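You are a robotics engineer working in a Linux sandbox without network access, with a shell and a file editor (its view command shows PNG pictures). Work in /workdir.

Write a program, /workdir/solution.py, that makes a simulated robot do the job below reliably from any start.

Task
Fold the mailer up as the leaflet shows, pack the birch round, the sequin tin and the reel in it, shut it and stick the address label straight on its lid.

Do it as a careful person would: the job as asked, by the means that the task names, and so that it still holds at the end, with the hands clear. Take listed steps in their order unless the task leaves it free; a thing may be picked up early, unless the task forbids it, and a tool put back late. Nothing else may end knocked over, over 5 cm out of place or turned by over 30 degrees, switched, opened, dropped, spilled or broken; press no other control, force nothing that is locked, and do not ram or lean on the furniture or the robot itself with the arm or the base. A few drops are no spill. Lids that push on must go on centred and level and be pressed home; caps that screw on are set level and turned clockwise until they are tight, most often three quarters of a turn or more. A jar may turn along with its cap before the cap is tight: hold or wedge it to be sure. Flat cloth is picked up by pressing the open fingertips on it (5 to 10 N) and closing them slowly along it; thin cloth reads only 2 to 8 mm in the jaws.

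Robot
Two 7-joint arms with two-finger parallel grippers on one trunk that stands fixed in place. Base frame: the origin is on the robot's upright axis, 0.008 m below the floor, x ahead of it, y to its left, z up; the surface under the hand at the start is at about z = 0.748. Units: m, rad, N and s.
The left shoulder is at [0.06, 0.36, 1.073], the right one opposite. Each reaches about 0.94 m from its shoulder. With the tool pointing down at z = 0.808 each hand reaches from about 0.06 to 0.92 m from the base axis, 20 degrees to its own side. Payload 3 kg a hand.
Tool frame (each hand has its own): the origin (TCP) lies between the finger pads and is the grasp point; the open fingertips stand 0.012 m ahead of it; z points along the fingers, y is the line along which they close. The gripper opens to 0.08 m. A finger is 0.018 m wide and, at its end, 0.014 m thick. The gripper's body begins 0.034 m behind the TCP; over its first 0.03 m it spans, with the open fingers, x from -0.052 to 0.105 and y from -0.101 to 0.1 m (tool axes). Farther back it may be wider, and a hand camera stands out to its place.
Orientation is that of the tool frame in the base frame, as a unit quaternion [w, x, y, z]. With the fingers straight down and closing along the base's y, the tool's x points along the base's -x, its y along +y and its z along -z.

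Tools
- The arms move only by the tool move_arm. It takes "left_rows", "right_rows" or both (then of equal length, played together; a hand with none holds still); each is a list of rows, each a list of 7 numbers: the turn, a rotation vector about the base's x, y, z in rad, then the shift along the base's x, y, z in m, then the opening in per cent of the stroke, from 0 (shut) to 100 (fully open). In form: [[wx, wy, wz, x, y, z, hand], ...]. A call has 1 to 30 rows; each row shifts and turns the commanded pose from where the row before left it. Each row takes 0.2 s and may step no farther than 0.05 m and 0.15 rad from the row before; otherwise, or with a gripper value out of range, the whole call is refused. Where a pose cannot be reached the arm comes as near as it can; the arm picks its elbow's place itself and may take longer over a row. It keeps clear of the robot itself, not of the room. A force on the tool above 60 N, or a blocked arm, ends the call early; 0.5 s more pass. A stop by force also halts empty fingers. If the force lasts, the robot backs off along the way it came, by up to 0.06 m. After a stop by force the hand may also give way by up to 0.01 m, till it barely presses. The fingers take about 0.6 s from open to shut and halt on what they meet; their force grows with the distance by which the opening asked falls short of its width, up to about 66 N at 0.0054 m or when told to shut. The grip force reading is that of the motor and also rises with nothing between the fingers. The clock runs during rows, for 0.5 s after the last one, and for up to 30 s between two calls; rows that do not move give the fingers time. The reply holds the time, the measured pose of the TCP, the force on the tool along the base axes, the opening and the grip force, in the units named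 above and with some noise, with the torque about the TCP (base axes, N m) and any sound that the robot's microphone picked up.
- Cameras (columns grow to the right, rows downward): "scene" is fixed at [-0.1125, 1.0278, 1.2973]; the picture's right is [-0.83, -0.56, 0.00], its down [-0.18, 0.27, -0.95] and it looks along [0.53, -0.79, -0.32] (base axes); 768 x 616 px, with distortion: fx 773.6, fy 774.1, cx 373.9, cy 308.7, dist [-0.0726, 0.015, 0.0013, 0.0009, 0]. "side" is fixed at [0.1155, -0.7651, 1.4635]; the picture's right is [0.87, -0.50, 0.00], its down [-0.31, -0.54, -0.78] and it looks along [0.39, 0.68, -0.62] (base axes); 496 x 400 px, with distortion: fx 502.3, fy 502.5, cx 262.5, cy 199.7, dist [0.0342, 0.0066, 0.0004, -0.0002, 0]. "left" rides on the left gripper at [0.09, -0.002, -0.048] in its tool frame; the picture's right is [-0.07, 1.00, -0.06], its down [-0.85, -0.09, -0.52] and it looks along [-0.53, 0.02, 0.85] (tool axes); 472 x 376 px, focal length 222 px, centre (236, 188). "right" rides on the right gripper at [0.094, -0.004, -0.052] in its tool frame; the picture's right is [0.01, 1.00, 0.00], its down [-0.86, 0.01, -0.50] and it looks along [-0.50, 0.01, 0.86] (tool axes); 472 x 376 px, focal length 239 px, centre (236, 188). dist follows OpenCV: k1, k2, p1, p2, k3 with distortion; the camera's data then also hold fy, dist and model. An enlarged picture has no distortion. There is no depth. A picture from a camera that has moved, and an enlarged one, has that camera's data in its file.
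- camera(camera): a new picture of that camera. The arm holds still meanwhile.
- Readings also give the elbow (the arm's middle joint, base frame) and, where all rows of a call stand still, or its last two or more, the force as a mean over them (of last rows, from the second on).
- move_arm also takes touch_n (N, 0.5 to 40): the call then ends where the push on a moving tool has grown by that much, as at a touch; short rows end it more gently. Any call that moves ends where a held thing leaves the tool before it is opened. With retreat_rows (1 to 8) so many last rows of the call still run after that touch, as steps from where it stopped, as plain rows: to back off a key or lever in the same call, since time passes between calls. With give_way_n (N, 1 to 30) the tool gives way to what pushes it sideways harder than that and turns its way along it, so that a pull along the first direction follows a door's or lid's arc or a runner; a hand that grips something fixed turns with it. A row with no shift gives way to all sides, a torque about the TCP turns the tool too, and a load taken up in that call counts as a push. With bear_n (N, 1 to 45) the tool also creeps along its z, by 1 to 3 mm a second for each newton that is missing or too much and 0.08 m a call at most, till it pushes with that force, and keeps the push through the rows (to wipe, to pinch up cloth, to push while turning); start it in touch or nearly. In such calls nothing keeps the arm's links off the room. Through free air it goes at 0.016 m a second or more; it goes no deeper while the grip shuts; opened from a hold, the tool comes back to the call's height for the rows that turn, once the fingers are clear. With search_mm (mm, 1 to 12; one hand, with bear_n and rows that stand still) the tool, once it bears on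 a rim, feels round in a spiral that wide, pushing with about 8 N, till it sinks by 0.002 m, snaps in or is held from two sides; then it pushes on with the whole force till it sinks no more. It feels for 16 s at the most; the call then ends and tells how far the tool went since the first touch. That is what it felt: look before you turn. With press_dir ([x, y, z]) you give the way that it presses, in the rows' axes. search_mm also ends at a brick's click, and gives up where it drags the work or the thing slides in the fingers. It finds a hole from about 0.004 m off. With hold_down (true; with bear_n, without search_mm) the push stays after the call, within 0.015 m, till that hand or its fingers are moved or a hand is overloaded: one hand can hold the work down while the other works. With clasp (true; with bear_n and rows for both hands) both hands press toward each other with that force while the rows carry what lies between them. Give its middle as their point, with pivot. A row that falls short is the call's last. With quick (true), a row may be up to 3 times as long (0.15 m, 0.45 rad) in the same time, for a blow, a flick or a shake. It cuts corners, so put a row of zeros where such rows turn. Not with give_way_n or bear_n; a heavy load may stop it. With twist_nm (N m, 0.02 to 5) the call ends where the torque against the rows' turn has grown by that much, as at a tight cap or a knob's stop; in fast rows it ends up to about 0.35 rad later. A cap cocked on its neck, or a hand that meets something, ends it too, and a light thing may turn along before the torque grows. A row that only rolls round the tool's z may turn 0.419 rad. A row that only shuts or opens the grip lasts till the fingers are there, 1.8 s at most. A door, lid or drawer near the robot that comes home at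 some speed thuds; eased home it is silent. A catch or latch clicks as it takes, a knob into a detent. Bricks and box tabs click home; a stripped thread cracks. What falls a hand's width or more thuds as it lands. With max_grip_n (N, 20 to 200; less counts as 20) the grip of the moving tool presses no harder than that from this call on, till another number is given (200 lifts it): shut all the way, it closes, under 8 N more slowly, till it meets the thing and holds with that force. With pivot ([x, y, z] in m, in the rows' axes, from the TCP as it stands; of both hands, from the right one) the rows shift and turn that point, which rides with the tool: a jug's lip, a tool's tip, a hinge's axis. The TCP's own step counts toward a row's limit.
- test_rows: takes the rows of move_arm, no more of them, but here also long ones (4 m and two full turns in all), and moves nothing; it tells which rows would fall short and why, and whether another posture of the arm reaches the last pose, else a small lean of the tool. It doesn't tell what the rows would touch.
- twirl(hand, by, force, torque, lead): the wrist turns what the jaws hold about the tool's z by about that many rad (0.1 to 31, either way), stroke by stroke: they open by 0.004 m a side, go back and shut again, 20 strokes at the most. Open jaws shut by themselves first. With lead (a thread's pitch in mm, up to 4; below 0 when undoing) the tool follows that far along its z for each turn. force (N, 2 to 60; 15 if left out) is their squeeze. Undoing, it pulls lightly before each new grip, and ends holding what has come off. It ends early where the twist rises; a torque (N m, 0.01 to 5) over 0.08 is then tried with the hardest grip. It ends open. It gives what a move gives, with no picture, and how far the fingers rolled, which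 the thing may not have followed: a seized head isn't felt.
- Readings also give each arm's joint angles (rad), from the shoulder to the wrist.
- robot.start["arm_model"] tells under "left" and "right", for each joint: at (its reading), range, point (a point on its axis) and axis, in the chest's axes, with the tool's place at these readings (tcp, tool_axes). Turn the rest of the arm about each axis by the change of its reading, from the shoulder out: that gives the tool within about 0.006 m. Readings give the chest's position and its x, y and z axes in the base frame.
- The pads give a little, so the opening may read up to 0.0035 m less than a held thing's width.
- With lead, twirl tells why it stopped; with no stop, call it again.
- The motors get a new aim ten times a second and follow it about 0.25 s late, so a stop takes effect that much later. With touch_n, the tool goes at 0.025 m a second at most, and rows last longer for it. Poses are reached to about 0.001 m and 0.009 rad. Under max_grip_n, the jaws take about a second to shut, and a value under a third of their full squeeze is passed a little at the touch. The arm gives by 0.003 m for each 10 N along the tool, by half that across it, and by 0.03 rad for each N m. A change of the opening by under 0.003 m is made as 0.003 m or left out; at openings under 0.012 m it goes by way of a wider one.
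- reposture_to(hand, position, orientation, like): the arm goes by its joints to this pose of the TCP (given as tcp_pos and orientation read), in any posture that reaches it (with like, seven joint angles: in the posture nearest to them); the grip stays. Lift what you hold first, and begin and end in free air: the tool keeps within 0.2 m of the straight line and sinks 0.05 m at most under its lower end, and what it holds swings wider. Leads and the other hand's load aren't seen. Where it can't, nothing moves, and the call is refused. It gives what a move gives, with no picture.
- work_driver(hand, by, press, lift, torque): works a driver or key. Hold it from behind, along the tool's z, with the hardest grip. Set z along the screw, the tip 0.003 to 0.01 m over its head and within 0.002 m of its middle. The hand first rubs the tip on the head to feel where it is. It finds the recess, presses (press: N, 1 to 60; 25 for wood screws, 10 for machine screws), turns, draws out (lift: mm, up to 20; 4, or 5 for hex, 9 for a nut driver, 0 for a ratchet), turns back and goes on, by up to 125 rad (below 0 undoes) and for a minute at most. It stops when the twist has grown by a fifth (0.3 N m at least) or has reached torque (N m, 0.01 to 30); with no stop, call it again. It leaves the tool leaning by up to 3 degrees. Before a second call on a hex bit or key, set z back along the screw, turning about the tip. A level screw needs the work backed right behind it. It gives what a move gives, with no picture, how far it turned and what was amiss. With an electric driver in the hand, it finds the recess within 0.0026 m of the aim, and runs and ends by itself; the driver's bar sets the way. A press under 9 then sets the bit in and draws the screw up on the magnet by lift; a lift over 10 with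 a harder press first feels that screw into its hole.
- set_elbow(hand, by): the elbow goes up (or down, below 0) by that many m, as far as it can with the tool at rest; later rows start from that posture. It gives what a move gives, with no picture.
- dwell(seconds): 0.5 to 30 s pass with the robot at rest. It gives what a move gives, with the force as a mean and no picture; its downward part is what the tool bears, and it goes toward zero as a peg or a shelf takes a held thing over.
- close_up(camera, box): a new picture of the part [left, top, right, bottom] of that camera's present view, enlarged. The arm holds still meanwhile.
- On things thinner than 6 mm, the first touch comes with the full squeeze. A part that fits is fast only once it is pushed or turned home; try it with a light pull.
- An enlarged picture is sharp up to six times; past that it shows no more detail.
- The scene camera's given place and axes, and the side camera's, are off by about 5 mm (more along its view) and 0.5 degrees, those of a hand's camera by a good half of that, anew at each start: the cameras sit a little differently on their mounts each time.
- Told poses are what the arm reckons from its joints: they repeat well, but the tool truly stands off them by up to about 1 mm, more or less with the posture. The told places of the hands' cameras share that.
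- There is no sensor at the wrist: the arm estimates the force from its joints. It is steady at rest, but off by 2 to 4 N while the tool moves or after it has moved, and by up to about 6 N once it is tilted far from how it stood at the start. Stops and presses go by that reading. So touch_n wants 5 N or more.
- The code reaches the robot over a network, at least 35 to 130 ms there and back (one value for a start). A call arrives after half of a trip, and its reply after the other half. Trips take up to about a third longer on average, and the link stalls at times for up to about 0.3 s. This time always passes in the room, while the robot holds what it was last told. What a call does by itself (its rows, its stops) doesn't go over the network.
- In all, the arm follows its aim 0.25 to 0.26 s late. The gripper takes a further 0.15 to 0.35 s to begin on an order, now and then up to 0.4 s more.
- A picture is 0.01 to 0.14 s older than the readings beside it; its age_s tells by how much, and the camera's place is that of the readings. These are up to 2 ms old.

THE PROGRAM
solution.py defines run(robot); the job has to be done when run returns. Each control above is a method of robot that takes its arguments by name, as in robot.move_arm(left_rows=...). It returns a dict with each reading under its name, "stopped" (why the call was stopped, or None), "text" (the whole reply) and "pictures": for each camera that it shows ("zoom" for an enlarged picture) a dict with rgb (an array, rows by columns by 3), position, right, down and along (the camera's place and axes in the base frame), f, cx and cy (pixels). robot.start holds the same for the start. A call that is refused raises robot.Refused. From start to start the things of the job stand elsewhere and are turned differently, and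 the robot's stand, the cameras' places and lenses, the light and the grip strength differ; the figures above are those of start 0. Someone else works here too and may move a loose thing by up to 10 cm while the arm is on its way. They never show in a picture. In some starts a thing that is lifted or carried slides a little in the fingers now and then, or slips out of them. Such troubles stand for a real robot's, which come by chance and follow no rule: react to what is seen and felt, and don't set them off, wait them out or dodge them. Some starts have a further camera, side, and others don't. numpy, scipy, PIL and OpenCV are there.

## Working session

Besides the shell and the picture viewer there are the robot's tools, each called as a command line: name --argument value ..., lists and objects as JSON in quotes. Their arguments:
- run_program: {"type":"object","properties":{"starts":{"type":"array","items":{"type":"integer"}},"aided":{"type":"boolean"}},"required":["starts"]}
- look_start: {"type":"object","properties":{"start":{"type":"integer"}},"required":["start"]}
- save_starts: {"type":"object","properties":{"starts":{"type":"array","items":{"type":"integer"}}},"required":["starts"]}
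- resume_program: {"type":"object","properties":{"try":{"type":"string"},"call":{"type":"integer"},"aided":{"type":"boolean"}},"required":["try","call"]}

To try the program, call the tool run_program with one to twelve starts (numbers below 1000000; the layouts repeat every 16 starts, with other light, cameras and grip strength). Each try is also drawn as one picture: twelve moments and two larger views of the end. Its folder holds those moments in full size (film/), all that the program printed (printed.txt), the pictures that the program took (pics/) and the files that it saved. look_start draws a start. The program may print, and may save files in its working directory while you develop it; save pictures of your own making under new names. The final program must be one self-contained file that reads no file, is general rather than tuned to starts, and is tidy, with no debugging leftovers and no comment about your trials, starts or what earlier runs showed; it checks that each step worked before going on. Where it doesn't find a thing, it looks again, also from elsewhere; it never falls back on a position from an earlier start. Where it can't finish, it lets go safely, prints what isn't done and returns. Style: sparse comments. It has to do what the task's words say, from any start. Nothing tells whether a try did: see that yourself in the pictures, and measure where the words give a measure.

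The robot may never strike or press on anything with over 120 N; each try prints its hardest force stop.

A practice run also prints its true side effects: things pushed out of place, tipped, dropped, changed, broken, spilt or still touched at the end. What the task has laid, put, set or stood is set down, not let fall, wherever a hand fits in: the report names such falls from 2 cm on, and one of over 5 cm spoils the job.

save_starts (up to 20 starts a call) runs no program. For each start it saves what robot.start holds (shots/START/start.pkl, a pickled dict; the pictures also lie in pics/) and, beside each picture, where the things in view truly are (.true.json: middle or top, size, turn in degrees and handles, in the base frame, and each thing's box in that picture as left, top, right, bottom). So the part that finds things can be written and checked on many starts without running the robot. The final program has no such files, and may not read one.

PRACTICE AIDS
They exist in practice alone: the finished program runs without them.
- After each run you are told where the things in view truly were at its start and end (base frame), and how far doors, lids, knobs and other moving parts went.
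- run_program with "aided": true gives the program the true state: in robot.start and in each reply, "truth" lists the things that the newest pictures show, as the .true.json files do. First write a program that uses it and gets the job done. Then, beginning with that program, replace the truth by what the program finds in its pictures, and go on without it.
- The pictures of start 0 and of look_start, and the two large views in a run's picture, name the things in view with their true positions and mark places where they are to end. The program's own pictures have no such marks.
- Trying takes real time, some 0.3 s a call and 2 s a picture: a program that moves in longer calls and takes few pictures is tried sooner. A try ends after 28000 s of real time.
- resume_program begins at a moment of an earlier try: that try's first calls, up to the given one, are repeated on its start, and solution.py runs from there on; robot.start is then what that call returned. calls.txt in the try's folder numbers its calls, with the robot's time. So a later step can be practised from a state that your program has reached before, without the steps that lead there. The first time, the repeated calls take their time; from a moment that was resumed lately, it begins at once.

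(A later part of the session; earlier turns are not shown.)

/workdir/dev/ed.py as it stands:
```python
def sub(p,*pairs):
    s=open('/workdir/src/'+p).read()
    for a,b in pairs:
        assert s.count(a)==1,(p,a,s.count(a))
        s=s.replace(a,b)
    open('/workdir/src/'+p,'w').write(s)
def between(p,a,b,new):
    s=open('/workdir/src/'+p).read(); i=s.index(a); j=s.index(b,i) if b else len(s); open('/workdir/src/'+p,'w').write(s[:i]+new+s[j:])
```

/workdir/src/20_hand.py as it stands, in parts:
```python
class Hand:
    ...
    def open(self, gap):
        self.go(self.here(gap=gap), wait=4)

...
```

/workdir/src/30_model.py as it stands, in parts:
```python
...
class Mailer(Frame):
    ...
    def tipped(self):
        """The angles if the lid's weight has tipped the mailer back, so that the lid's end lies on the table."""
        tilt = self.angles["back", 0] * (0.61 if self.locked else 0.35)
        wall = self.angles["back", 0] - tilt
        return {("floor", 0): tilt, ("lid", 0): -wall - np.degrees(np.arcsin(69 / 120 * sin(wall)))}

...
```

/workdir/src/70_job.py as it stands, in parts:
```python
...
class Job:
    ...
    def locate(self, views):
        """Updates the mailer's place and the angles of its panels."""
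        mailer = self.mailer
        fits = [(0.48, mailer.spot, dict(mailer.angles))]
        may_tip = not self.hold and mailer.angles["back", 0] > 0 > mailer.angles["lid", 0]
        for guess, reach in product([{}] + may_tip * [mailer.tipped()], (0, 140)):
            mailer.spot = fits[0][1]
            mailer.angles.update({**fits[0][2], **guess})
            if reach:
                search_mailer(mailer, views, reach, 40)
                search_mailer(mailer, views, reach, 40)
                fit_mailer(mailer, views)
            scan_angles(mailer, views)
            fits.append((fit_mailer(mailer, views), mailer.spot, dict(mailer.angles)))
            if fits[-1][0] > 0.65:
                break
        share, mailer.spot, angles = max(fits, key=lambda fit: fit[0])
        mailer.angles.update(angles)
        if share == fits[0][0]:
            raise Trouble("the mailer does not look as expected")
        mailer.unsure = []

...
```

```bash
cd /workdir; cat src/40_see.py src/45_things.py src/65_label.py
```

```text
def hand_spheres(pose, with_camera):
    spheres = [(0, k * (pose.gap / 2 + y), z, r) for k in SIDES
               for y, z, r in ((6, 6, 16), (8, -5, 16), (12, -17, 17), (16, -29, 20))]
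    spheres += [(0, y, -66, 42) for y in range(-75, 76, 30)]
    if with_camera:
        spheres += [(60, 0, -80, 30), (102, 0, -62, 38)] + [(0, 0, z, 62) for z in (-120, -180, -240)]
    return [(pose.p + pose.R @ sphere[:3], sphere[3]) for sphere in spheres]


class View:
    """A picture from a hand's camera; what the hands hide reads as NaN."""

    def __init__(self, picture, hand, own, other):
        self.hand, self.tool = hand, own.R
        self.told = 1000 * np.array(picture["position"])
        self.axes = np.array([picture[name] for name in ("right", "down", "along")])
        self.f, self.centre = picture["f"], np.array([picture["cx"], picture["cy"]]) - 0.5
        self.rgb = cv2.GaussianBlur(np.asarray(picture["rgb"], np.float32), (0, 0), 0.7)
        rays = self.rays(np.indices(self.rgb.shape[1::-1]).T)
        for centre, radius in hand_spheres(own, False) + hand_spheres(other, True):
            to = centre - self.told
            self.rgb[rays @ to > np.sqrt(max(to @ to - radius ** 2, 0))] = np.nan
        self.tone = np.log(self.rgb + 10)
        r, g, b = self.tone.transpose(2, 0, 1)
        self.red = np.tanh((r - g) / 2)
        self.white = self.tone.min(2)
        self.wood = 2.5 * np.minimum(r, g) - 1.5 * b
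        rough = np.sqrt(abs(cv2.cornerMinEigenVal(np.nan_to_num(g), 3)))
        line = cv2.morphologyEx(np.nan_to_num(self.red), cv2.MORPH_BLACKHAT, np.ones((7, 7)))
        self.cuts = cv2.GaussianBlur(3 * rough + 2 * line + 0 * g, (0, 0), 1.0)
        self.cuts -= 1.5 * np.nanmedian(self.cuts)

    @property
    def eye(self):
        return self.told + self.tool @ self.hand.mount[:3]

    @property
    def basis(self):
        return turn(self.tool @ self.hand.mount[3:]) @ self.axes.T

    def rays(self, pixels):
        flat = (pixels - self.centre) / self.f
        return unit(np.concatenate([flat, np.ones_like(flat[..., :1])], -1) @ self.basis.T)

    def project(self, points):
        d = (points - self.eye) @ self.basis
        return self.centre + self.f * d[..., :2] / np.maximum(d[..., 2:], 1)

    @staticmethod
    def sample(field, pixels):
        if field.ndim == 3:
            return np.stack([View.sample(field[..., i], pixels) for i in range(field.shape[2])], -1)
        return ndimage.map_coordinates(field, np.moveaxis(pixels, -1, 0)[::-1], order=1, cval=np.nan)

    def across(self, points, tangents, outward):
        """Pixels of edge points, and the unit steps in the picture that cross the edges outward."""
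        at = self.project(points)
        step = unit(self.project(points + tangents) - at)[..., ::-1] * [1, -1]
        return at, step * np.sign(((self.project(points + outward) - at) * step).sum(-1, keepdims=True))

    def edges(self, field, at, step, reach):
        """Where a field falls most steeply near each pixel, and by how much."""
        s = np.arange(-reach - 2, reach + 2.1, 0.5)
        profile = self.sample(field, at[:, None] + s[:, None] * step[:, None])
        fall, s = profile[:, :-6] - profile[:, 6:], s[3:-3]
        fall = norm(fall, axis=2) if fall.ndim == 3 else fall
        seen = ~np.isnan(fall).any(1)
        fall, rows = np.nan_to_num(fall), np.arange(len(at))
        i = (fall * (1 - 0.3 * (s / reach) ** 2))[:, 1:-1].argmax(1) + 1
        a, b, c = (fall[rows, i + j] for j in (-1, 0, 1))
        found = self.sharpen(self.sharpen(at + s[i, None] * step, step), step)
        return found, np.where(seen, b * (b >= np.maximum(a, c)), np.nan)

    def ridges(self, at, step, reach):
        """Where a cut edge of the card shows most near each pixel, and how strongly."""
        s = np.arange(-reach, reach + 0.1, 0.5)
        profile = self.sample(self.cuts, at[:, None] + s[:, None] * step[:, None])
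        i = (profile * (1 - 0.3 * (s / reach) ** 2)).argmax(1)
        return at + s[i, None] * step, profile[np.arange(len(at)), i] * (abs(s[i]) < reach)

    def sharpen(self, at, step):
        """Moves edge pixels to where the colour is half way between those on either side."""
        colours = self.sample(self.rgb, at[:, None] + np.linspace(-2.5, 2.5, 11)[:, None] * step[:, None])
        colours = colours - colours[:, -1:]
        inside = (colours * colours[:, :1]).sum(2) / ((colours[:, :1] ** 2).sum(2) + 1)
        return at + np.nan_to_num(0.5 * (np.clip(inside, 0, 1) - 0.5).sum(1, keepdims=True)) * step


class Chart:
    """A level grid of points, for pictures as from straight above."""

    def __init__(self, middle, half, cell):
        self.cell, self.corner = cell, np.array(middle, float) - [half, half, 0]
        steps = np.arange(0, 2 * half + 1e-6, cell)
        self.points = self.corner + grid(steps, steps, [0]).reshape(len(steps), len(steps), 3).swapaxes(0, 1)

    def draw(self, view, field):
        return view.sample(field, view.project(self.points))

    def cells(self, points, eye):
        ray = points - eye
        level = eye + ray * (self.corner[2] - eye[2]) / np.minimum(ray[:, 2:], -20)
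        return (level - self.corner)[:, :2] / self.cell

    def place(self, cells):
        return self.corner[:2] + self.cell * np.asarray(cells)


def two_levels(values):
    values = values[~np.isnan(values)]
    low, high = np.percentile(values, [10, 99])
    for _ in range(6):
        split = values >= (low + high) / 2
        low, high = np.median(values[~split]), np.median(values[split])
    return low, high


def search_mailer(mailer, views, reach, swing):
    """Moves the model to where its outline best covers the red in the views."""
    chart = Chart(mailer.o + CARD * Z, 340 + reach, 5)
    signs = []
    for view in views:
        low, high = two_levels(view.red)
        sign = np.clip(4 * (chart.draw(view, view.red) - low) / (high - low) - 2, -1, 1)
        signs.append(np.nan_to_num(sign).astype(np.float32))
    outlines = [PANELS[key].outline @ R.T + t for key, (R, t) in folded(mailer.angles).items()]
    found = []
    for yaw in mailer.spot[2] + np.arange(-swing, swing + 1, 2.5):
        frame, score = Frame(*mailer.spot[:2], yaw, mailer.z), 0
        for view, sign in zip(views, signs):
            shape = np.zeros((137, 137), np.float32)
            for outline in outlines:
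                cells = chart.cells(frame.out(outline), view.eye) - reach / 5
                cv2.fillPoly(shape, [np.round(cells).astype(np.int32)], 1.0)
            score = score + cv2.matchTemplate(sign, shape, cv2.TM_CCORR)
        _, best, _, cell = cv2.minMaxLoc(score)
        found.append((best, *(mailer.spot[:2] + 5 * np.array(cell) - reach), wrap(yaw + 90) - 90))
    mailer.spot = np.array(max(found)[1:])


class Outline:
    """The points on the panels' edges that a view should show, as borders of red or as brown lines."""

    rims = {key: rim(panel.outline, 6, 4) for key, panel in PANELS.items()}
    owner = np.concatenate([[i] * len(points) for i, (points, _) in enumerate(rims.values())])
    flat, outward = map(np.vstack, zip(*rims.values()))

    def __init__(self, mailer, view):
        self.mailer, self.view = mailer, view
        eye = mailer.into(view.eye)
        R, t = (np.array(part)[self.owner] for part in zip(*folded(mailer.angles).values()))
        points, outward = np.einsum("nij,nj->ni", R, self.flat) + t, np.einsum("nij,nj->ni", R, self.outward)
        face, sight, scale = R[:, :, 2], unit(eye - points), view.f / norm(eye - points, axis=1)
        slant = (sight * face).sum(1)
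        cut = ~self.covered(self.flat + 0.7 * self.outward)
        facing = cut * (sight * outward).sum(1)
        lift = np.sign(slant)[:, None] * CARD / 2
        alone = np.all([np.isinf(self.depth(eye, points + lift * face + d * outward)) for d in (2, 7)], 0)
        corrugated = abs(self.outward[:, 1]) > 0.5
        brown = (facing > 0.6) & (points[:, 2] > 10) & (corrugated | ~alone)
        lift[brown] = 0
        points = points + lift * face
        keep = brown | (alone | (CARD * facing * scale > 1.8)) & (abs(slant) > 0.15)
        keep &= self.depth(eye, points + np.where(brown, 1, -4)[:, None] * outward) > 0.995
        pixels, lines = view.project(mailer.out(points)), keep & brown
        keep &= brown | (cdist(pixels, pixels[lines]) > 6 * scale[lines]).all(1)
        self.owner, self.flat, self.brown = self.owner[keep], (self.flat + lift * Z)[keep], brown[keep]
        self.cut, self.slack = cut[keep], np.maximum(1, scale[keep])
        self.at, self.step = view.across(mailer.out(points[keep]), np.cross(face, outward)[keep] @ mailer.R.T,
                                         outward[keep] @ mailer.R.T)

    @staticmethod
    def within(points, outline):
        normals = np.cross(np.roll(outline, -1, 0) - outline, Z)
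        return (points @ normals.T <= (outline * normals).sum(1)).all(1)

    def covered(self, points):
        return np.any([self.within(points, panel.outline) for panel in PANELS.values()], 0)

    def depth(self, eye, points):
        """At what share of the way to each point its ray first meets the card."""
        first = np.full(len(points), np.inf)
        for key, (R, t) in folded(self.mailer.angles).items():
            start, ray = (eye - t) @ R, (points - eye) @ R
            share = (CARD / 2 - start[2]) / (ray[:, 2] + 1e-9)
            hit = (share > 0) & self.within(start + share[:, None] * ray, PANELS[key].outline)
            first[hit] = np.minimum(first, share)[hit]
        return first

    def evidence(self, panels):
        inside, outside = (self.view.sample(self.view.red, self.at + s * self.step) for s in (-2.5, 1.5))
        strength = np.where(self.brown, self.view.sample(self.view.cuts, self.at), inside - outside)
        counted = self.cut & np.isin(self.owner, [list(PANELS).index(key) for key in panels])
        return np.nansum(np.tanh(np.maximum(strength[counted], 0) / 0.12) - 0.3)

    def match(self, reach):
        self.found, self.fall = self.view.edges(self.view.red, self.at, self.step, max(reach, 5))
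        some, step = self.brown, self.step * self.slack[:, None]
        self.found[some], self.fall[some] = self.view.ridges(self.at[some], step[some], reach)
        self.good = self.fall > 0.06
        return self

    def errors(self, R, t):
        points = np.einsum("nij,nj->ni", R[self.owner], self.flat) + t[self.owner]
        return (((self.view.project(self.mailer.out(points)) - self.found) * self.step).sum(1) / self.slack)[self.good]


def scan_angles(mailer, views):
    """Sets the guessed panels, one after another, to the angles at which the model's edges show best."""
    def score(angle):
        mailer.angles[key] = angle
        return sum(Outline(mailer, view).evidence(settled) for view in views) - abs(angle - expected) / 20

    settled = set(PANELS) - set(mailer.unsure)
    for key in mailer.unsure:
        settled.add(key)
        expected = mailer.angles[key]
        mailer.angles[key] = max(np.arange(-70 if key[0] in ("lid", "front ear") else 0, 121, 2.0), key=score)


def lid_angle(mailer, view):
    """Seen from behind, the front edge of a nearly shut lid is where the red ends."""
    angles = np.arange(35.0, 100)
    edges = [[(x, 61.5 - 122 * sin(a), 72 + 122 * cos(a)) for x in range(-80, 81, 8)] for a in angles]
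    red = view.sample(view.red, view.project(mailer.out(edges)))
    return angles[1 + np.nansum(red[2:] - red[:-2], 1).argmax()]


def fit_mailer(mailer, views, hands=()):
    """Fits the model's edges to the views, and the given hands' cameras to the model.

    Returns the share of the edges that were found where the model has them.
    """
    give = [3.0 if abs(a) > 8 and key not in mailer.locked else 0.4 for key, a in mailer.angles.items()]
    scale = np.r_[8, 8, 3, 10 if hands else 0, give, np.tile([3, 3, 3, 0.4, 0.4, 0.4], len(hands))]
    start = np.concatenate([mailer.spot, [mailer.z], list(mailer.angles.values())] + [hand.mount for hand in hands])

    def errors(change):
        spot, z, angles, *mounts = np.split(start + change * scale, np.cumsum([3, 1, len(PANELS), 6]))
        mailer.spot, mailer.z = spot, z[0]
        mailer.angles.update(zip(PANELS, angles))
        for hand, mount in zip(hands, mounts):
            hand.mount = mount
        R, t = map(np.array, zip(*folded(mailer.angles).values()))
        return np.concatenate([outline.errors(R, t) for outline in outlines])

    def cost(change):
        e = errors(change)
        return np.r_[0.6 * np.sign(e) * np.sqrt(np.log1p((e / soft) ** 2)) * soft, change]

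    change = np.zeros(len(start))
    for reach, soft in ((10, 4), (6, 2), (3, 0.8), (3, 0.6)):
        outlines = [Outline(mailer, view).match(reach) for view in views]
        change = least_squares(cost, change, method="lm", xtol=1e-3, ftol=1e-3).x
        near = abs(errors(change)) < 1.5
    mailer.angles.update({key: 0 for key, a in mailer.angles.items() if abs(a) < 4})
    mailer.angles.update(dict.fromkeys(mailer.locked, 90))
    return near.sum() / max(40, sum(np.isfinite(outline.fall).sum() for outline in outlines))


class Block(Frame):
    """Something that stands on the table, as an upright box."""

    def __init__(self, spot, size):
        super().__init__(*spot)
        self.size = np.array(size, float)

    def corners(self):
        return self.out(np.array([(-1, -1, 0), (1, -1, 0), (1, 1, 0), (-1, 1, 0)]) * self.size / 2)

    def distance(self, points):
        local = self.into(points)
        d = np.abs(local[..., :2]) - self.size[:2] / 2
        beside = np.hypot(*np.maximum(d, 0).T).T + np.minimum(d.max(-1), 0)
        return np.maximum(beside, 2 * (local[..., 2] - self.size[2]))


Plate = namedtuple("Plate", "field size slack sides")
BOARD = Plate("wood", (110, 252, 9), (12, 26, 0.5), (X, -X, Y, -Y))
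LABEL = Plate("white", (76, 114, 75), (4, 4, 4), (X, -X, Y, -Y))
LEAFLET_FOOT = Plate("white", (420, 50, 5), (30, 6, 1), (X, -X, -Y))


def fit_shape(views, field, shape, start, give, reach, normal=Z):
    """Fits a flat outline to the views; returns its parameters and the share of it that was found."""
    def errors(change):
        points = shape(start + change * give)[0]
        return np.concatenate([((view.project(points) - found) * step).sum(1)[fall > 0.08]
                               for view, step, found, fall in matches])

    def cost(change):
        e = errors(change)
        return np.r_[0.6 * np.sign(e) * np.sqrt(np.log1p((e / soft) ** 2)) * soft, change]

    change = np.zeros(len(start))
    for reach, soft in ((reach, reach / 3), (4, 1.2), (3, 0.6)):
        points, outward = shape(start + change * give)
        matches = []
        for view in views:
            at, step = view.across(points, np.cross(normal, outward), outward)
            matches.append((view, step, *view.edges(getattr(view, field), at, step, reach)))
        change = least_squares(cost, change, method="lm").x
    seen = sum(np.isfinite(match[3]).sum() for match in matches)
    return start + change * give, (abs(errors(change)) < 1.5).sum() / max(seen, 0.8 * len(points))


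def find_plate(views, plate, middle, half):
    """The rectangle that stands out most on all its sides, or None. `middle` is on the table."""
    chart = Chart(middle + plate.size[2] * Z, half, 4)
    layers = np.ma.masked_invalid([chart.draw(view, getattr(view, plate.field)) for view in views])
    picture = np.ma.median(layers, 0).filled(np.nan).astype(np.float32)
    size, slack, centre = np.array(plate.size), np.array(plate.slack), (len(picture) - 1) / 2
    found = []
    for yaw in range(-180, 0, 3):
        warp = cv2.getRotationMatrix2D((centre, centre), yaw, 1)
        turned = cv2.warpAffine(picture, warp, picture.shape, borderValue=np.nan)
        contrasts = []
        for side in plate.sides:
            strip = tuple(np.where(side, 2, size / 5).astype(int)[:2])
            seen = cv2.blur(np.isfinite(turned).astype(np.float32), strip)
            mean = cv2.blur(np.nan_to_num(turned), strip) / np.where(seen > 0.6, seen, np.nan)
            inner, outer = (np.roll(mean, np.round(-side * (size + k * (slack + 10)) / 8).astype(int)[:2], (1, 0))
                            for k in SIDES)
            contrasts.append(np.nan_to_num(inner - outer))
        _, best, _, cell = cv2.minMaxLoc(np.min(contrasts, 0) + 0.3 * np.mean(contrasts, 0))
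        found.append((best, *chart.place(cv2.invertAffineTransform(warp) @ [*cell, 1]), yaw))

    def shape(v):
        frame, along = Frame(*v[:3], middle[2] + v[5]), np.linspace(-0.85, 0.85, 16)[:, None]
        points = np.vstack([(side + along * np.cross(Z, side)) * v[3:] / 2 for side in plate.sides])
        return frame.out(points), np.repeat(plate.sides, len(along), 0) @ frame.R.T

    contrast, *spot = max(found)
    fitted, share = fit_shape(views, plate.field, shape, np.r_[spot, size], np.r_[10, 10, 5, slack], 8)
    return Block(fitted[:3], fitted[3:]) if contrast > 0.15 and share > 0.4 else None


Disc = namedtuple("Disc", "top radius tone score")


def find_discs(views, middle, half):
    """Round tops at about the height of `middle`, the clearest first."""
    chart, radii, angles = Chart(middle, half, 1.5), np.arange(19.5, 31, 1.5), np.arange(0, 360, 10)
    ring = np.c_[cos(angles), sin(angles), 0 * angles]
    votes, voters = np.zeros((2, len(radii), *chart.points.shape[:2]))
    for view in views:
        gy, gx = np.gradient(cv2.GaussianBlur(chart.draw(view, view.tone), (0, 0), 0.7), axis=(0, 1))
        for c, s, _ in ring:
            edge = np.clip((norm(c * gx + s * gy, axis=2) - 1.5 * norm(c * gy - s * gx, axis=2)) / 0.08, -0.5, 1)
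            for i, radius in enumerate(radii):
                moved = np.roll(edge, (-round(radius * s / 1.5), -round(radius * c / 1.5)), (0, 1))
                votes[i] += np.nan_to_num(moved)
                voters[i] += np.isfinite(moved)
    votes /= np.maximum(voters, len(ring))
    score, discs = votes.max(0), []
    while score.max() > 0.7 and len(discs) < 6:
        cell = np.unravel_index(score.argmax(), score.shape)
        start = np.r_[chart.points[cell], radii[votes[:, cell[0], cell[1]].argmax()]]
        fitted, _ = fit_shape(views, "tone", lambda v: (v[:3] + v[3] * ring, ring), start, np.array([5, 5, 5, 2]), 4)
        face = np.vstack([fitted[:3] + share * fitted[3] * ring for share in (0.2, 0.4, 0.55)])
        tones = np.ma.masked_invalid(np.vstack([view.sample(view.tone, view.project(face)) for view in views]))
        discs.append(Disc(fitted[:3], fitted[3], np.ma.median(tones, 0).filled(0), score[cell]))
        score[norm(chart.points - start[:3], axis=2) < 36] = 0
    return discs


class Sticker:
    """Peels the label off its feeder by the overhanging end and lays it on the lid, far end first."""

    place = np.array([20, 1.5, 72])
    tab, tail, depth = 38, 76, 11

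    def __init__(self, k, lean=35):
        self.k, self.lean = k, lean
        self.slope = 90 - 0.72 * lean
        self.hang = 103 * np.array([0, cos(self.slope - 2), -sin(self.slope - 2)])
        self.end = self.place + (self.tab + self.tail) / 2 * Y
        self.hover = self.grip(*self.end - self.hang + 22 * Z)
        self.watch = [Frame(*self.end[:2], -k * yaw).place(tool(0, -170, 215, rx=15, gap=80)) for yaw in (95, 128)]
        self.pins = [Frame(self.place[0] - k * 10, y, -k * 150).place(tool(0, 0, 86, rx=30)) for y in (42, 10)]
        self.needs = Needs([(k, self.hover), (k, self.grip(20, -80, 95))] + [(-k, p) for p in self.watch + self.pins])
        self.reach = [self.grip(0, -65, 125, 30), self.under(0, 30, 12)]
        self.peel = [self.grip(0, y + 27 * (sin(35) - sin(lean)), z) for y, z in ((-29, 118), (-13, 147), (0, 195))]

    def grip(self, x, y, z, gap=0):
        """The leaning pose with the tip of the lower pad at this place."""
        return tool(x, y, z, self.k * 90, rx=self.lean, gap=gap, jaw=self.k * gap / 2)

    def under(self, a, gap=0, back=0):
        """The pose in which the lower pad props up the label's end at this angle."""
        return self.grip(0, (self.tab - self.tail) / 2 - self.tab * cos(a) + self.depth * sin(self.lean) - back,
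                         LABEL.size[2] + self.tab * sin(a) - self.depth * cos(self.lean), gap)

    def take(self, hand):
        top = 90 - self.lean
        hand.go(*self.reach, step=15, wait=1)
        hand.go(*[self.under(a, 30) for a in np.linspace(0, top, 6)], step=3, wait=1)
        hand.squeeze(*[self.under(top, gap) for gap in np.linspace(30, 0, 11)], wait=5, max_grip_n=25)
        hand.go(*self.peel, step=5, wait=1)

    def measure(self, frame, views):
        """Where the hanging label's lower edge is, and by how much it is askew."""
        def shape(v):
            R, along = turn(X, -v[4]) @ turn(Z, v[3]), np.linspace(-0.9, 0.9, 14)
            points = [(u * v[5], 0, 0) for u in along] + [(k * v[5], 32 * (u - 1), 0) for k in SIDES for u in along]
            return frame.out(v[:3] + points @ R.T), np.repeat([Y, -X, X], len(along), 0) @ (frame.R @ R).T

        start = np.r_[self.end + 22 * Z, 0, self.slope, LABEL.size[0] / 2]
        fitted, share = fit_shape(views, "white", shape, start, np.array([6, 8, 8, 6, 5, 1]), 12,
                                  frame.R @ turn(X, -self.slope) @ Z)
        if share < 0.4:
            raise Trouble("it is not seen in the fingers")
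        return fitted[:3], fitted[3]

    def lay(self, hand, edge, skew):
        p, R, _ = self.hover
        straighten = turn(turn(X, -self.slope) @ Z, -skew)
        R, p = straighten @ R, straighten @ (p - edge)
        tip = p + TIP * R[:, 2]
        bend = tip + (norm(tip) - self.tail) * R[:, 2]
        steep = np.degrees(np.arctan2(bend[2], -bend[1]))
        arc = [(self.tail - 1 - sin(3 * a) / 2) * np.array([0, -cos(a), sin(a)]) - bend * [0, 1, 1]
               for a in np.linspace(steep, 2, 9)]
        hand.go(Pose(self.end + p + 10 * Z, R, 0), step=5, wait=4)
        hand.go(*[Pose(self.end + p + shift, R, 0) for shift in arc], step=3.5, wait=3)

    def leave(self, hand, helper):
        """The glue holds on to the finger, so the helper pins the label down while it is drawn away."""
        helper.travel(hand.frame, raised(self.pins[0]._replace(p=self.pins[0].p + 70 * Y), 130), 130)
        for pin in self.pins:
            helper.rise(88)
            helper.go(raised(pin, 92), pin, step=12)
            helper.go(raised(pin, 66), step=1.5, touch_n=10)
        helper.bear(12)
        hand.open(28)
        hand.go(hand.here(y=-50), step=1.7)
        helper.go(helper.here(z=20), helper.here(y=60, z=80))
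```

```bash
cd /workdir; cat dev/tail.py; cat dev/l.sh dev/w.sh dev/res.sh dev/b.sh; ls runs | tail -15
```

```text
# ---- development tail ----
import json, pickle, time, traceback, builtins
np.set_printoptions(precision=1, suppress=True, linewidth=220)
LOG = open("log.txt", "w")
TRUTH, FRESH, NCALL = {}, set(), [0]
def log(*a): builtins.print(NCALL[0], *a, file=LOG, flush=True)
def print(*a): log("PRINT", *a); builtins.print(*[str(x)[:150] for x in a])
NAMES = {("front", 0): "front wall", ("back", 0): "back wall", ("lid", 0): "lid", ("flap", 0): "tuck flap"}
for _k, _s in ((-1, "left"), (1, "right")):
    for _a, _b in (("front ear", "front ear"), ("back ear", "back ear"), ("wing", "lid wing"), ("outer", "outer wall"), ("strip", "wall top"), ("inner", "inner wall")):
        NAMES[_a, _k] = f"{_s} {_b}"
AB = {k: "".join(w[0] for w in n.split()).upper() for k, n in NAMES.items()}
def note(r):
    for t in r.get("truth") or []:
        old = TRUTH.get(t["name"])
        if old and not t["name"].startswith("mailer") and "centre" in t and t["name"] in ("leaflet", "label feeder", "goods board") and norm(np.subtract(old["centre"], t["centre"])) > .0025:
            log("MOVED", t["name"], old["centre"], t["centre"])
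        TRUTH[t["name"]] = t
    FRESH.clear(); FRESH.update(t["name"] for t in r.get("truth") or [])
def true_angles(): return {k: TRUTH["mailer " + n]["now"] for k, n in NAMES.items() if "mailer " + n in TRUTH}
def true_spot(n="mailer"): t = TRUTH[n]; return np.array([t["centre"][0] * 1e3, t["centre"][1] * 1e3, t["yaw"]])
DEFAULTS = {'arm_model': {'left': {'point': [[0.06, 0.36, 0.0]], 'range': [[-2.86234, 2.86234], [-1.72788, 1.72788], [-2.86234, 2.86234], [0.10472, 3.03687], [-2.86234, 2.86234], [-0.57596, 3.12414], [-3.64774, 2.07694]]}, 'right': {'point': [[0.06, -0.36, 0.0]], 'range': [[-2.86234, 2.86234], [-1.72788, 1.72788], [-2.86234, 2.86234], [0.10472, 3.03687], [-2.86234, 2.86234], [-0.57596, 3.12414], [-3.64774, 2.07694]]}}, 'chest position': [0, 0, 1.073]}
class Spy:
    def __init__(s, robot): s.r, s.start, s.Refused, s.last, s.job = robot, {**DEFAULTS, **robot.start}, robot.Refused, {}, None; note(robot.start)
    def __getattr__(s, name):
        def call(**kw):
            r = getattr(s.r, name)(**kw); NCALL[0] += 1; note(r); s.reply = r
            if name in ("move_arm", "reposture_to"):
                h = [x for x in s.job.hands.values() if x.name + "_rows" in kw or kw.get("hand") == x.name][0]
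                keep, h.reply = h.reply, r
                A = true_angles(); ch = " ".join(f"{AB[k]}={a:.0f}" for k, a in A.items() if abs(a - s.last.get(k, 0)) > 2.5)
                s.last.update({k: a for k, a in A.items() if abs(a - s.last.get(k, 0)) > 2.5})
                who = [f.name for f in traceback.extract_stack()[:-1] if f.name not in ("go", "<lambda>")][-1]
                extra = [l[:170] for l in r["text"].split("\n") if l.startswith("heard") or "out of reach" in l or l.startswith("stopped") and "as was asked" not in l]
                M = f'M{true_spot().astype(int)}t{TRUTH["mailer"]["tilt"]}' if "mailer" in TRUTH else ""
                log(f". {who} {h.name[0]}{h.tip} F{h.force.round().astype(int)} w{h.width:.1f}", M, ch, *extra, "q", h.reading("joint angles"))
                h.reply = keep
            return r
        return call
_init, _look, _attempt = Job.__init__, Job.look, Job.attempt
def init(self, robot): _init(self, robot); robot.job = self
def state(j): return dict(spot=j.mailer.spot.copy(), z=j.mailer.z, angles=dict(j.mailer.angles), locked=set(j.mailer.locked), mounts={k: h.mount.copy() for k, h in j.hands.items()},
    hold=j.hold and tuple(j.hold), gaps={k: h.aim.gap for k, h in j.hands.items()}, room=j.room and (j.room.table, {n: (b.spot, b.size) for n, b in j.room.blocks.items()}))
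def look(self, hand):
    v = _look(self, hand)
    pic = dict(hand.robot.reply["pictures"][hand.name]); pic["rgb"] = cv2.imencode(".png", np.asarray(pic["rgb"]))[1]
    pickle.dump(dict(picture=pic, side=hand.side, own=tuple(hand.measured()), other=tuple(self.hands[-hand.side].measured()), truth=dict(TRUTH), fresh=set(FRESH),
        who=[f.name for f in traceback.extract_stack()[-5:-1]], **state(self)), open(f"v{NCALL[0]:03d}.pkl", "wb"))
    return v
def attempt(self, what, *a, **k):
    log("==", what, f"cpu {time.process_time():.0f}"); STATES[NCALL[0]] = state(self); pickle.dump(STATES, open("states.pkl", "wb"))
    return _attempt(self, what, *a, **k)
STATES = {}
_fit, _best, _way = fit_mailer, Room.best_spot, Room.way
def fit_mailer(m, views, hands=()):
    q = _fit(m, views, hands); A = true_angles()
    if "mailer" in TRUTH: log(f"  fit {q:.2f} err", np.r_[(m.spot - true_spot())[:2], wrap(m.spot[2] - true_spot()[2])], " ".join(f"{AB[k]}:{m.angles[k]:.0f}/{a:.0f}" for k, a in A.items() if abs(m.angles[k] - a) > 3 and "mailer " + NAMES[k] in FRESH))
    else: log(f"  fit {q:.2f}", m.spot, " ".join(f"{AB[k]}={a:.0f}" for k, a in m.angles.items() if a and k in AB and k not in m.locked))
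    return q
def best(self, *a):
    r = _best(self, *a); log("  spot", r[0], f"{r[1]:.2f}", "stay" if norm(r[0] - self.mailer.spot) < 1 else ""); return r
def way(self, *a):
    r = _way(self, *a); log("  way", len(r[0]), f"{r[1]:.2f}"); return r
Room.best_spot, Room.way = best, way
Job.__init__, Job.look, Job.attempt = init, look, attempt
_run = run
def run(robot):
    try: main(Spy(robot))
    except Exception as e: log(traceback.format_exc()); raise SystemExit(repr(e)[:100])
    finally: json.dump(TRUTH, open("truth.json", "w")); log("end", f"cpu {time.process_time():.0f}")
main = _run
def restore(robot, st):
    j = Job(robot); m = j.mailer; m.spot, m.z = np.array(st["spot"]), st["z"]; m.angles.update(st["angles"]); m.locked = set(st["locked"])
    for k, h in j.hands.items(): h.mount = np.array(st["mounts"][k]); h.frame = m; h.aim = h.aim._replace(gap=st["gaps"][k])
    j.hold = st["hold"] and Hold(*st["hold"])
    j.room = Room(m, j.hands, {n: Block(*b) for n, b in st["room"][1].items()}); j.room.table = np.array(st["room"][0])
    return j
_discs, _plate, _measure = find_discs, find_plate, Sticker.measure
def find_discs(views, middle, half):
    r = _discs(views, middle, half); o = ""
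    for d in r:
        o += f" | s{d.score:.2f} r{d.radius:.0f}"
        ts = [(norm(np.array(TRUTH[n]["centre"][:2]) * 1e3 - d.top[:2]), n) for n in GOODS if n in TRUTH]
        if ts and min(ts)[0] < 15: t = TRUTH[min(ts)[1]]; o += f" {min(ts)[1][:4]} {d.top - np.r_[t['centre'][:2], t['foot_top_z'][1]] * 1e3}"
        else: o += f" at {d.top.round()}"
    log("  discs", o); return r
def find_plate(views, plate, *a):
    r = _plate(views, plate, *a)
    log("  plate", plate.size, r and (r.spot - true_spot("address label") if plate.size[0] == 76 and "address label" in TRUTH else r.spot), r and r.size); return r
def measure(self, frame, views):
    r = _measure(self, frame, views); t = TRUTH.get("address label")
    log("  hanging", r, t and (frame.into(np.array(t["centre"]) * 1e3), t["yaw"] - frame.spot[2], t["foot_top_z"][0] * 1e3 - frame.z)); return r
Sticker.measure = measure
_lid = lid_angle
def lid_angle(m, v):
    r = _lid(m, v); log("  lid", r, true_angles().get(("lid", 0))); return r
#!/bin/bash
# short view of a log: l.sh RUN [from [to]]; V=1 shows the moves too
f=$(ls -d /workdir/runs/$1* | head -1)/log.txt
awk -v a=${2:-0} -v b=${3:-99999} '($1+0>=a && $1+0<=b) || ($1!~/^[0-9]+$/ && b>9999)' $f | if [ -z "$V" ]; then grep -v '^[0-9]* \. .*t0  *q \[' | sed -E 's/^([0-9]+) \. ([a-z_]+) ([lr])\[.*\]t([0-9]+) /\1 \2 \3 t\4 /; s/ t0 / /'; else cat; fi | if [ -z "$Q" ]; then sed 's/ *q \[.*//'; else cat; fi | tr -s ' ' | sed 's/\[ /[/g'
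#!/bin/bash
# the side walls' part of a log
V=1 /workdir/dev/l.sh $1 $2 $3 | grep -v "travel\|approach\| spot \| way \|sweep\|reposture\|rise" | cut -c1-${W:-140}
#!/bin/bash
# res.sh RUN CALL 'python statements using j' : builds a program that goes on from that state
cd /workdir; python3 - "$1" "$2" "$3" <<'PY' | dev/b.sh
import sys,glob,pickle,base64,os
d=glob.glob(f'runs/{sys.argv[1]}*')[0]; n=int(sys.argv[2]); S=pickle.load(open(d+'/states.pkl','rb'))
st=S[n] if n in S else {k:v for k,v in pickle.load(open(f'{d}/v{n:03d}.pkl','rb')).items() if k in('spot','z','angles','locked','mounts','hold','gaps','room')}
print(f"import base64\ndef main(robot):\n    j = restore(robot, pickle.loads(base64.b64decode({base64.b64encode(pickle.dumps(st))!r})))\n    {sys.argv[3]}")
PY
#!/bin/bash
# builds solution.py with the development tail and whatever comes on stdin
cd /workdir; cat src/*.py dev/tail.py - > solution.py; python3 -m py_compile solution.py
071_start110
071_start111
071_start99
072_start101
073_start108
074_start102
075_start102
076_start101
076_start102
076_start107
076_start108
076_start109
076_start110
076_start111
076_start99
```

```bash
cd /workdir; python3 - <<'E'
exec(open('dev/ed.py').read())
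sub('src/70_job.py',("""        may_tip = not self.hold and mailer.angles["back", 0] > 0 > mailer.angles["lid", 0]
        for guess, reach in product([{}] + may_tip * [mailer.tipped()], (0, 140)):""","""        may_tip = not self.hold and mailer.angles["back", 0] > 0 > mailer.angles["lid", 0]
        for guess, reach in product([{}, mailer.tipped()] if may_tip else [{}], (0, 140)):"""))
E
for s in 101 111 102; do echo "--- $s"; grep -n -B1 -A1 "out of reach" runs/076_start$s/log.txt | cut -c1-330 | head -24; done
```

```text
--- 101
206-190 . lift r[170.5  87.9  24.3] F[-2 -1  1] w0.0 M[472 139 -84]t0 RBE=19 q [ 0.4  0.7  0.2  1.9 -0.2  0.6  0.6]
207:191 . fold r[110.   88.7  46. ] F[0 0 1] w0.0 M[472 139 -84]t0 RBE=92 right hand out of reach, approached as far as the arm can: row 18 (row 18: the arm would meet the other arm; short by 0.0 m and 0.122 rad) q [ 0.4  0.7  0.3  1.8 -0.3  0.7  0.4]
208-191 PRINT creasing the back ear: the right hand fell short
209-193 . loosen r[109.4  88.4  46.6] F[-1  1  0] w14.8 M[472 139 -84]t0 RBE=102 q [ 0.4  0.7  0.3  1.8 -0.3  0.7  0.4]
210:194 . rise r[109.4  88.4  46.6] F[-1  1  0] w14.8 M[472 139 -84]t0  right hand out of reach, approached as far as the arm can: row 1 (row 1: the arm would meet the other arm; short by 0.028 m and 0.0 rad) q [ 0.4  0.7  0.3  1.8 -0.3  0.7  0.4]
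211:195 . rise r[109.4  88.4  46.6] F[-1  1  0] w14.8 M[472 139 -84]t0  right hand out of reach, approached as far as the arm can: row 1 (row 1: the arm would meet the other arm; short by 0.018 m and 0.0 rad) q [ 0.4  0.7  0.3  1.8 -0.3  0.7  0.4]
212-197 . loosen l[-45.7 134.4   3.3] F[-2  0  2] w79.8 M[470 144 -84]t0 RBE=96 q [ 0.2  0.6  0.1  2.1 -0.1  0.4 -1.1]
--
243-226 . approach r[170.9  88.7 125.2] F[-3  0  1] w0.0 M[ 572  169 -100]t0  q [ 0.3  0.6  0.2  1.7 -0.2  0.8  0.8]
244:227 . fold r[108.7  88.7  46.7] F[-1  1  1] w0.0 M[ 572  169 -100]t0 RBE=92 right hand out of reach, approached as far as the arm can: row 24 (row 24: the arm would meet the other arm; short by 0.0 m and 0.07 rad) q [ 0.4  0.8  0.2  1.5 -0.2  0.8  0.8]
245-227 PRINT creasing the back ear: the right hand fell short
246-229 . loosen r[109.2  88.9  47. ] F[-1  2  1] w14.8 M[ 572  169 -100]t0 RBE=101 q [ 0.4  0.8  0.2  1.5 -0.2  0.8  0.8]
247:230 . rise r[109.2  88.9  47. ] F[-1  2  1] w14.8 M[ 572  169 -100]t0  right hand out of reach, approached as far as the arm can: row 1 (row 1: the arm would meet the other arm; short by 0.028 m and 0.0 rad) q [ 0.4  0.8  0.2  1.5 -0.2  0.8  0.8]
248:231 . rise r[109.   89.2  46.7] F[-1  1  2] w14.8 M[ 572  169 -100]t0  right hand out of reach, approached as far as the arm can: row 1 (row 1: the arm would meet the other arm; short by 0.018 m and 0.0 rad) q [ 0.4  0.8  0.2  1.5 -0.2  0.8  0.8]
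249-233 . loosen l[-45.7 135.5   3.3] F[-2  2  5] w79.5 M[ 572  170 -100]t0  q [ 0.1  0.8  0.1  1.7 -0.2  0.7 -1.4]
--
282-264 . approach r[171.2  88.3 125.6] F[-2  0  0] w0.0 M[ 513   59 -110]t0  q [ 0.2  0.2  0.2  2.3 -0.1  0.6  0.8]
283:265 . fold r[111.1  88.5  46.9] F[-1  0  1] w0.0 M[ 513   59 -110]t0 RBE=89 right hand out of reach, approached as far as the arm can: row 24 (row 24: the arm would meet the other arm; short by 0.0 m and 0.087 rad) q [ 0.4  0.5  0.2  2.1 -0.2  0.5  0.9]
284-265 PRINT creasing the back ear: the right hand fell short
--
286-267 . loosen r[110.5  89.2  47.1] F[ 0 -1  0] w14.8 M[ 513   59 -110]t0 RBE=100 q [ 0.4  0.5  0.2  2.1 -0.2  0.5  0.9]
287:268 . rise r[110.9  88.9  47.3] F[ 0  0 -1] w14.8 M[ 513   59 -110]t0  right hand out of reach, approached as far as the arm can: row 1 (row 1: the arm would meet the other arm; short by 0.026 m and 0.0 rad) q [ 0.4  0.5  0.2  2.1 -0.2  0.5  0.9]
288:269 . rise r[110.8  88.9  47.3] F[ 0  0 -1] w14.8 M[ 513   59 -110]t0  right hand out of reach, approached as far as the arm can: row 1 (row 1: the arm would meet the other arm; short by 0.018 m and 0.0 rad) q [ 0.4  0.5  0.2  2.1 -0.2  0.5  0.9]
289-271 . loosen l[-45.3 135.8   3.4] F[1 0 4] w80.0 M[ 513   61 -109]t0 RBE=96 q [ 0.4  0.8  0.   1.7 -0.1  0.6 -1.4]
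--- 111
139-129   spot [502.2 -10.9 -65. ] 0.25 stay
140:130 . travel l[-117.7  -96.2  127.1] F[-1  1  0] w0.0 M[503 -12 -65]t0  left hand out of reach, approached as far as the arm can: row 5 (row 5: the arm would meet the other arm; short by 0.017 m and 0.0 rad) q [ 0.7  0.   0.1  2.6 -0.   0.5  1.2]
141-130 PRINT creasing the front ear: it found no way there; nothing moved
142-132 . loosen l[-118.   -96.   127.4] F[-1  1  0] w14.9 M[503 -11 -65]t0  q [ 0.7  0.   0.1  2.6 -0.   0.5  1.2]
143:133 . rise l[-118.2  -96.   131.6] F[-1  0  0] w14.9 M[503 -11 -65]t0  left hand out of reach, approached as far as the arm can: row 1 (row 1: the arm would meet the other arm; short by 0.023 m and 0.0 rad) q [ 0.7  0.   0.1  2.6 -0.   0.5  1.2]
144-134 . rise l[-170.  -114.7  240.1] F[0 1 1] w14.9 M[503 -11 -65]t0  q [ 0.7 -0.4  0.   2.7  0.   0.8  1.2]
--
203-192 . lift r[170.1  88.2  23.8] F[-1 -1  0] w0.0 M[492  60 -95]t0 RBE=20 q [ 0.1  0.6  0.3  2.1 -0.4  0.4  0.8]
204:193 . fold r[109.6  88.1  46.7] F[ 1 -2  1] w0.0 M[492  60 -95]t0 RBE=91 right hand out of reach, approached as far as the arm can: row 16 (row 16: the arm would meet the other arm; short by 0.0 m and 0.105 rad) q [ 0.2  0.6  0.3  2.  -0.4  0.6  0.7]
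205-193 PRINT creasing the back ear: the right hand fell short
206-195 . loosen r[110.1  87.9  47. ] F[1 0 0] w14.9 M[492  60 -95]t0 RBE=101 q [ 0.2  0.6  0.3  2.  -0.4  0.6  0.7]
207:196 . rise r[110.1  87.9  47. ] F[1 0 0] w14.9 M[492  60 -95]t0  right hand out of reach, approached as far as the arm can: row 1 (row 1: the arm would meet the other arm; short by 0.028 m and 0.0 rad) q [ 0.2  0.6  0.3  2.  -0.4  0.6  0.7]
208:197 . rise r[110.1  87.9  47. ] F[1 0 0] w14.9 M[492  60 -95]t0  right hand out of reach, approached as far as the arm can: row 1 (row 1: the arm would meet the other arm; short by 0.018 m and 0.0 rad) q [ 0.2  0.6  0.3  2.  -0.4  0.6  0.7]
209-199 . loosen l[-45.3 137.9   3.4] F[-2  1  3] w79.9 M[491  64 -95]t0 RBE=96 q [ 0.5  0.8 -0.1  1.9  0.1  0.5 -1.3]
--
238-226 . bear l[-44.6 135.6   3. ] F[-6 -8 26] w79.7 M[531 170 -84]t0  q [ 0.5  0.8 -0.3  1.9  0.4  0.5 -1.5]
239:227 . travel r[186.6  62.9 137.4] F[ 0  0 -1] w0.0 M[531 170 -84]t0  right hand out of reach, approached as far as the arm can: row 8 (row 8: the arm would meet the other arm; short by 0.031 m and 0.017 rad) q [ 0.2  0.6  0.4  1.8 -0.3  0.8  0.7]
240-227 PRINT creasing the back ear: it found no way there; nothing moved
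--
271-260 . approach r[170.6  87.6 125.2] F[0 0 0] w0.0 M[632 120 -95]t0  q [ 0.2  0.8  0.3  1.5 -0.3  0.9  0.7]
272:261 . fold r[109.5  88.5  46.7] F[ 0  0 -1] w0.0 M[632 120 -95]t0 RBE=91 right hand out of reach, approached as far as the arm can: row 25 (row 25: the arm would meet the other arm; short by 0.0 m and 0.122 rad) q [ 0.3  1.   0.3  1.3 -0.4  0.9  0.7]
273-261 PRINT creasing the back ear: the right hand fell short
--
275-263 . loosen r[109.7  87.9  46.3] F[ 0  1 -1] w14.9 M[632 120 -95]t0 RBE=102 q [ 0.3  1.   0.3  1.3 -0.4  0.9  0.7]
--- 102
234-226 . lift l[-168.6   88.1   24.5] F[0 1 0] w0.0 M[ 564 -140  -75]t0 LBE=19 q [ 0.4  0.7  0.1  1.9 -0.2  0.6  0.9]
235:227 . fold l[-107.6   87.9   47.1] F[ 0 -2  2] w0.0 M[ 564 -140  -75]t0 LBE=91 left hand out of reach, approached as far as the arm can: row 15 (row 15: the arm would meet the other arm; short by 0.0 m and 0.07 rad) q [ 0.4  0.7  0.2  1.7 -0.2  0.7  0.9]
236-227 PRINT creasing the back ear: the left hand fell short
237-229 . loosen l[-107.7   88.5   47.8] F[0 2 2] w14.8 M[ 564 -140  -75]t0 LBE=102 q [ 0.4  0.7  0.2  1.7 -0.2  0.7  0.9]
238:230 . rise l[-107.7   88.5   47.8] F[0 2 2] w14.8 M[ 564 -140  -75]t0  left hand out of reach, approached as far as the arm can: row 1 (row 1: the arm would meet the other arm; short by 0.027 m and 0.0 rad) q [ 0.4  0.7  0.2  1.7 -0.2  0.7  0.9]
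239:231 . rise l[-107.7   88.5   47.8] F[0 2 2] w14.8 M[ 564 -140  -75]t0  left hand out of reach, approached as far as the arm can: row 1 (row 1: the arm would meet the other arm; short by 0.018 m and 0.0 rad) q [ 0.4  0.7  0.2  1.7 -0.2  0.7  0.9]
240-233 . loosen r[ 45.  132.2   3.1] F[2 2 7] w79.8 M[ 561 -141  -76]t0  q [ 0.2  0.8  0.1  1.7 -0.2  0.7 -1.4]Traceback (most recent call last):
  File "<stdin>", line 2, in <module>
  File "<string>", line 2, in sub
FileNotFoundError: [Errno 2] No such file or directory: '/workdir/src/src/70_job.py'
```

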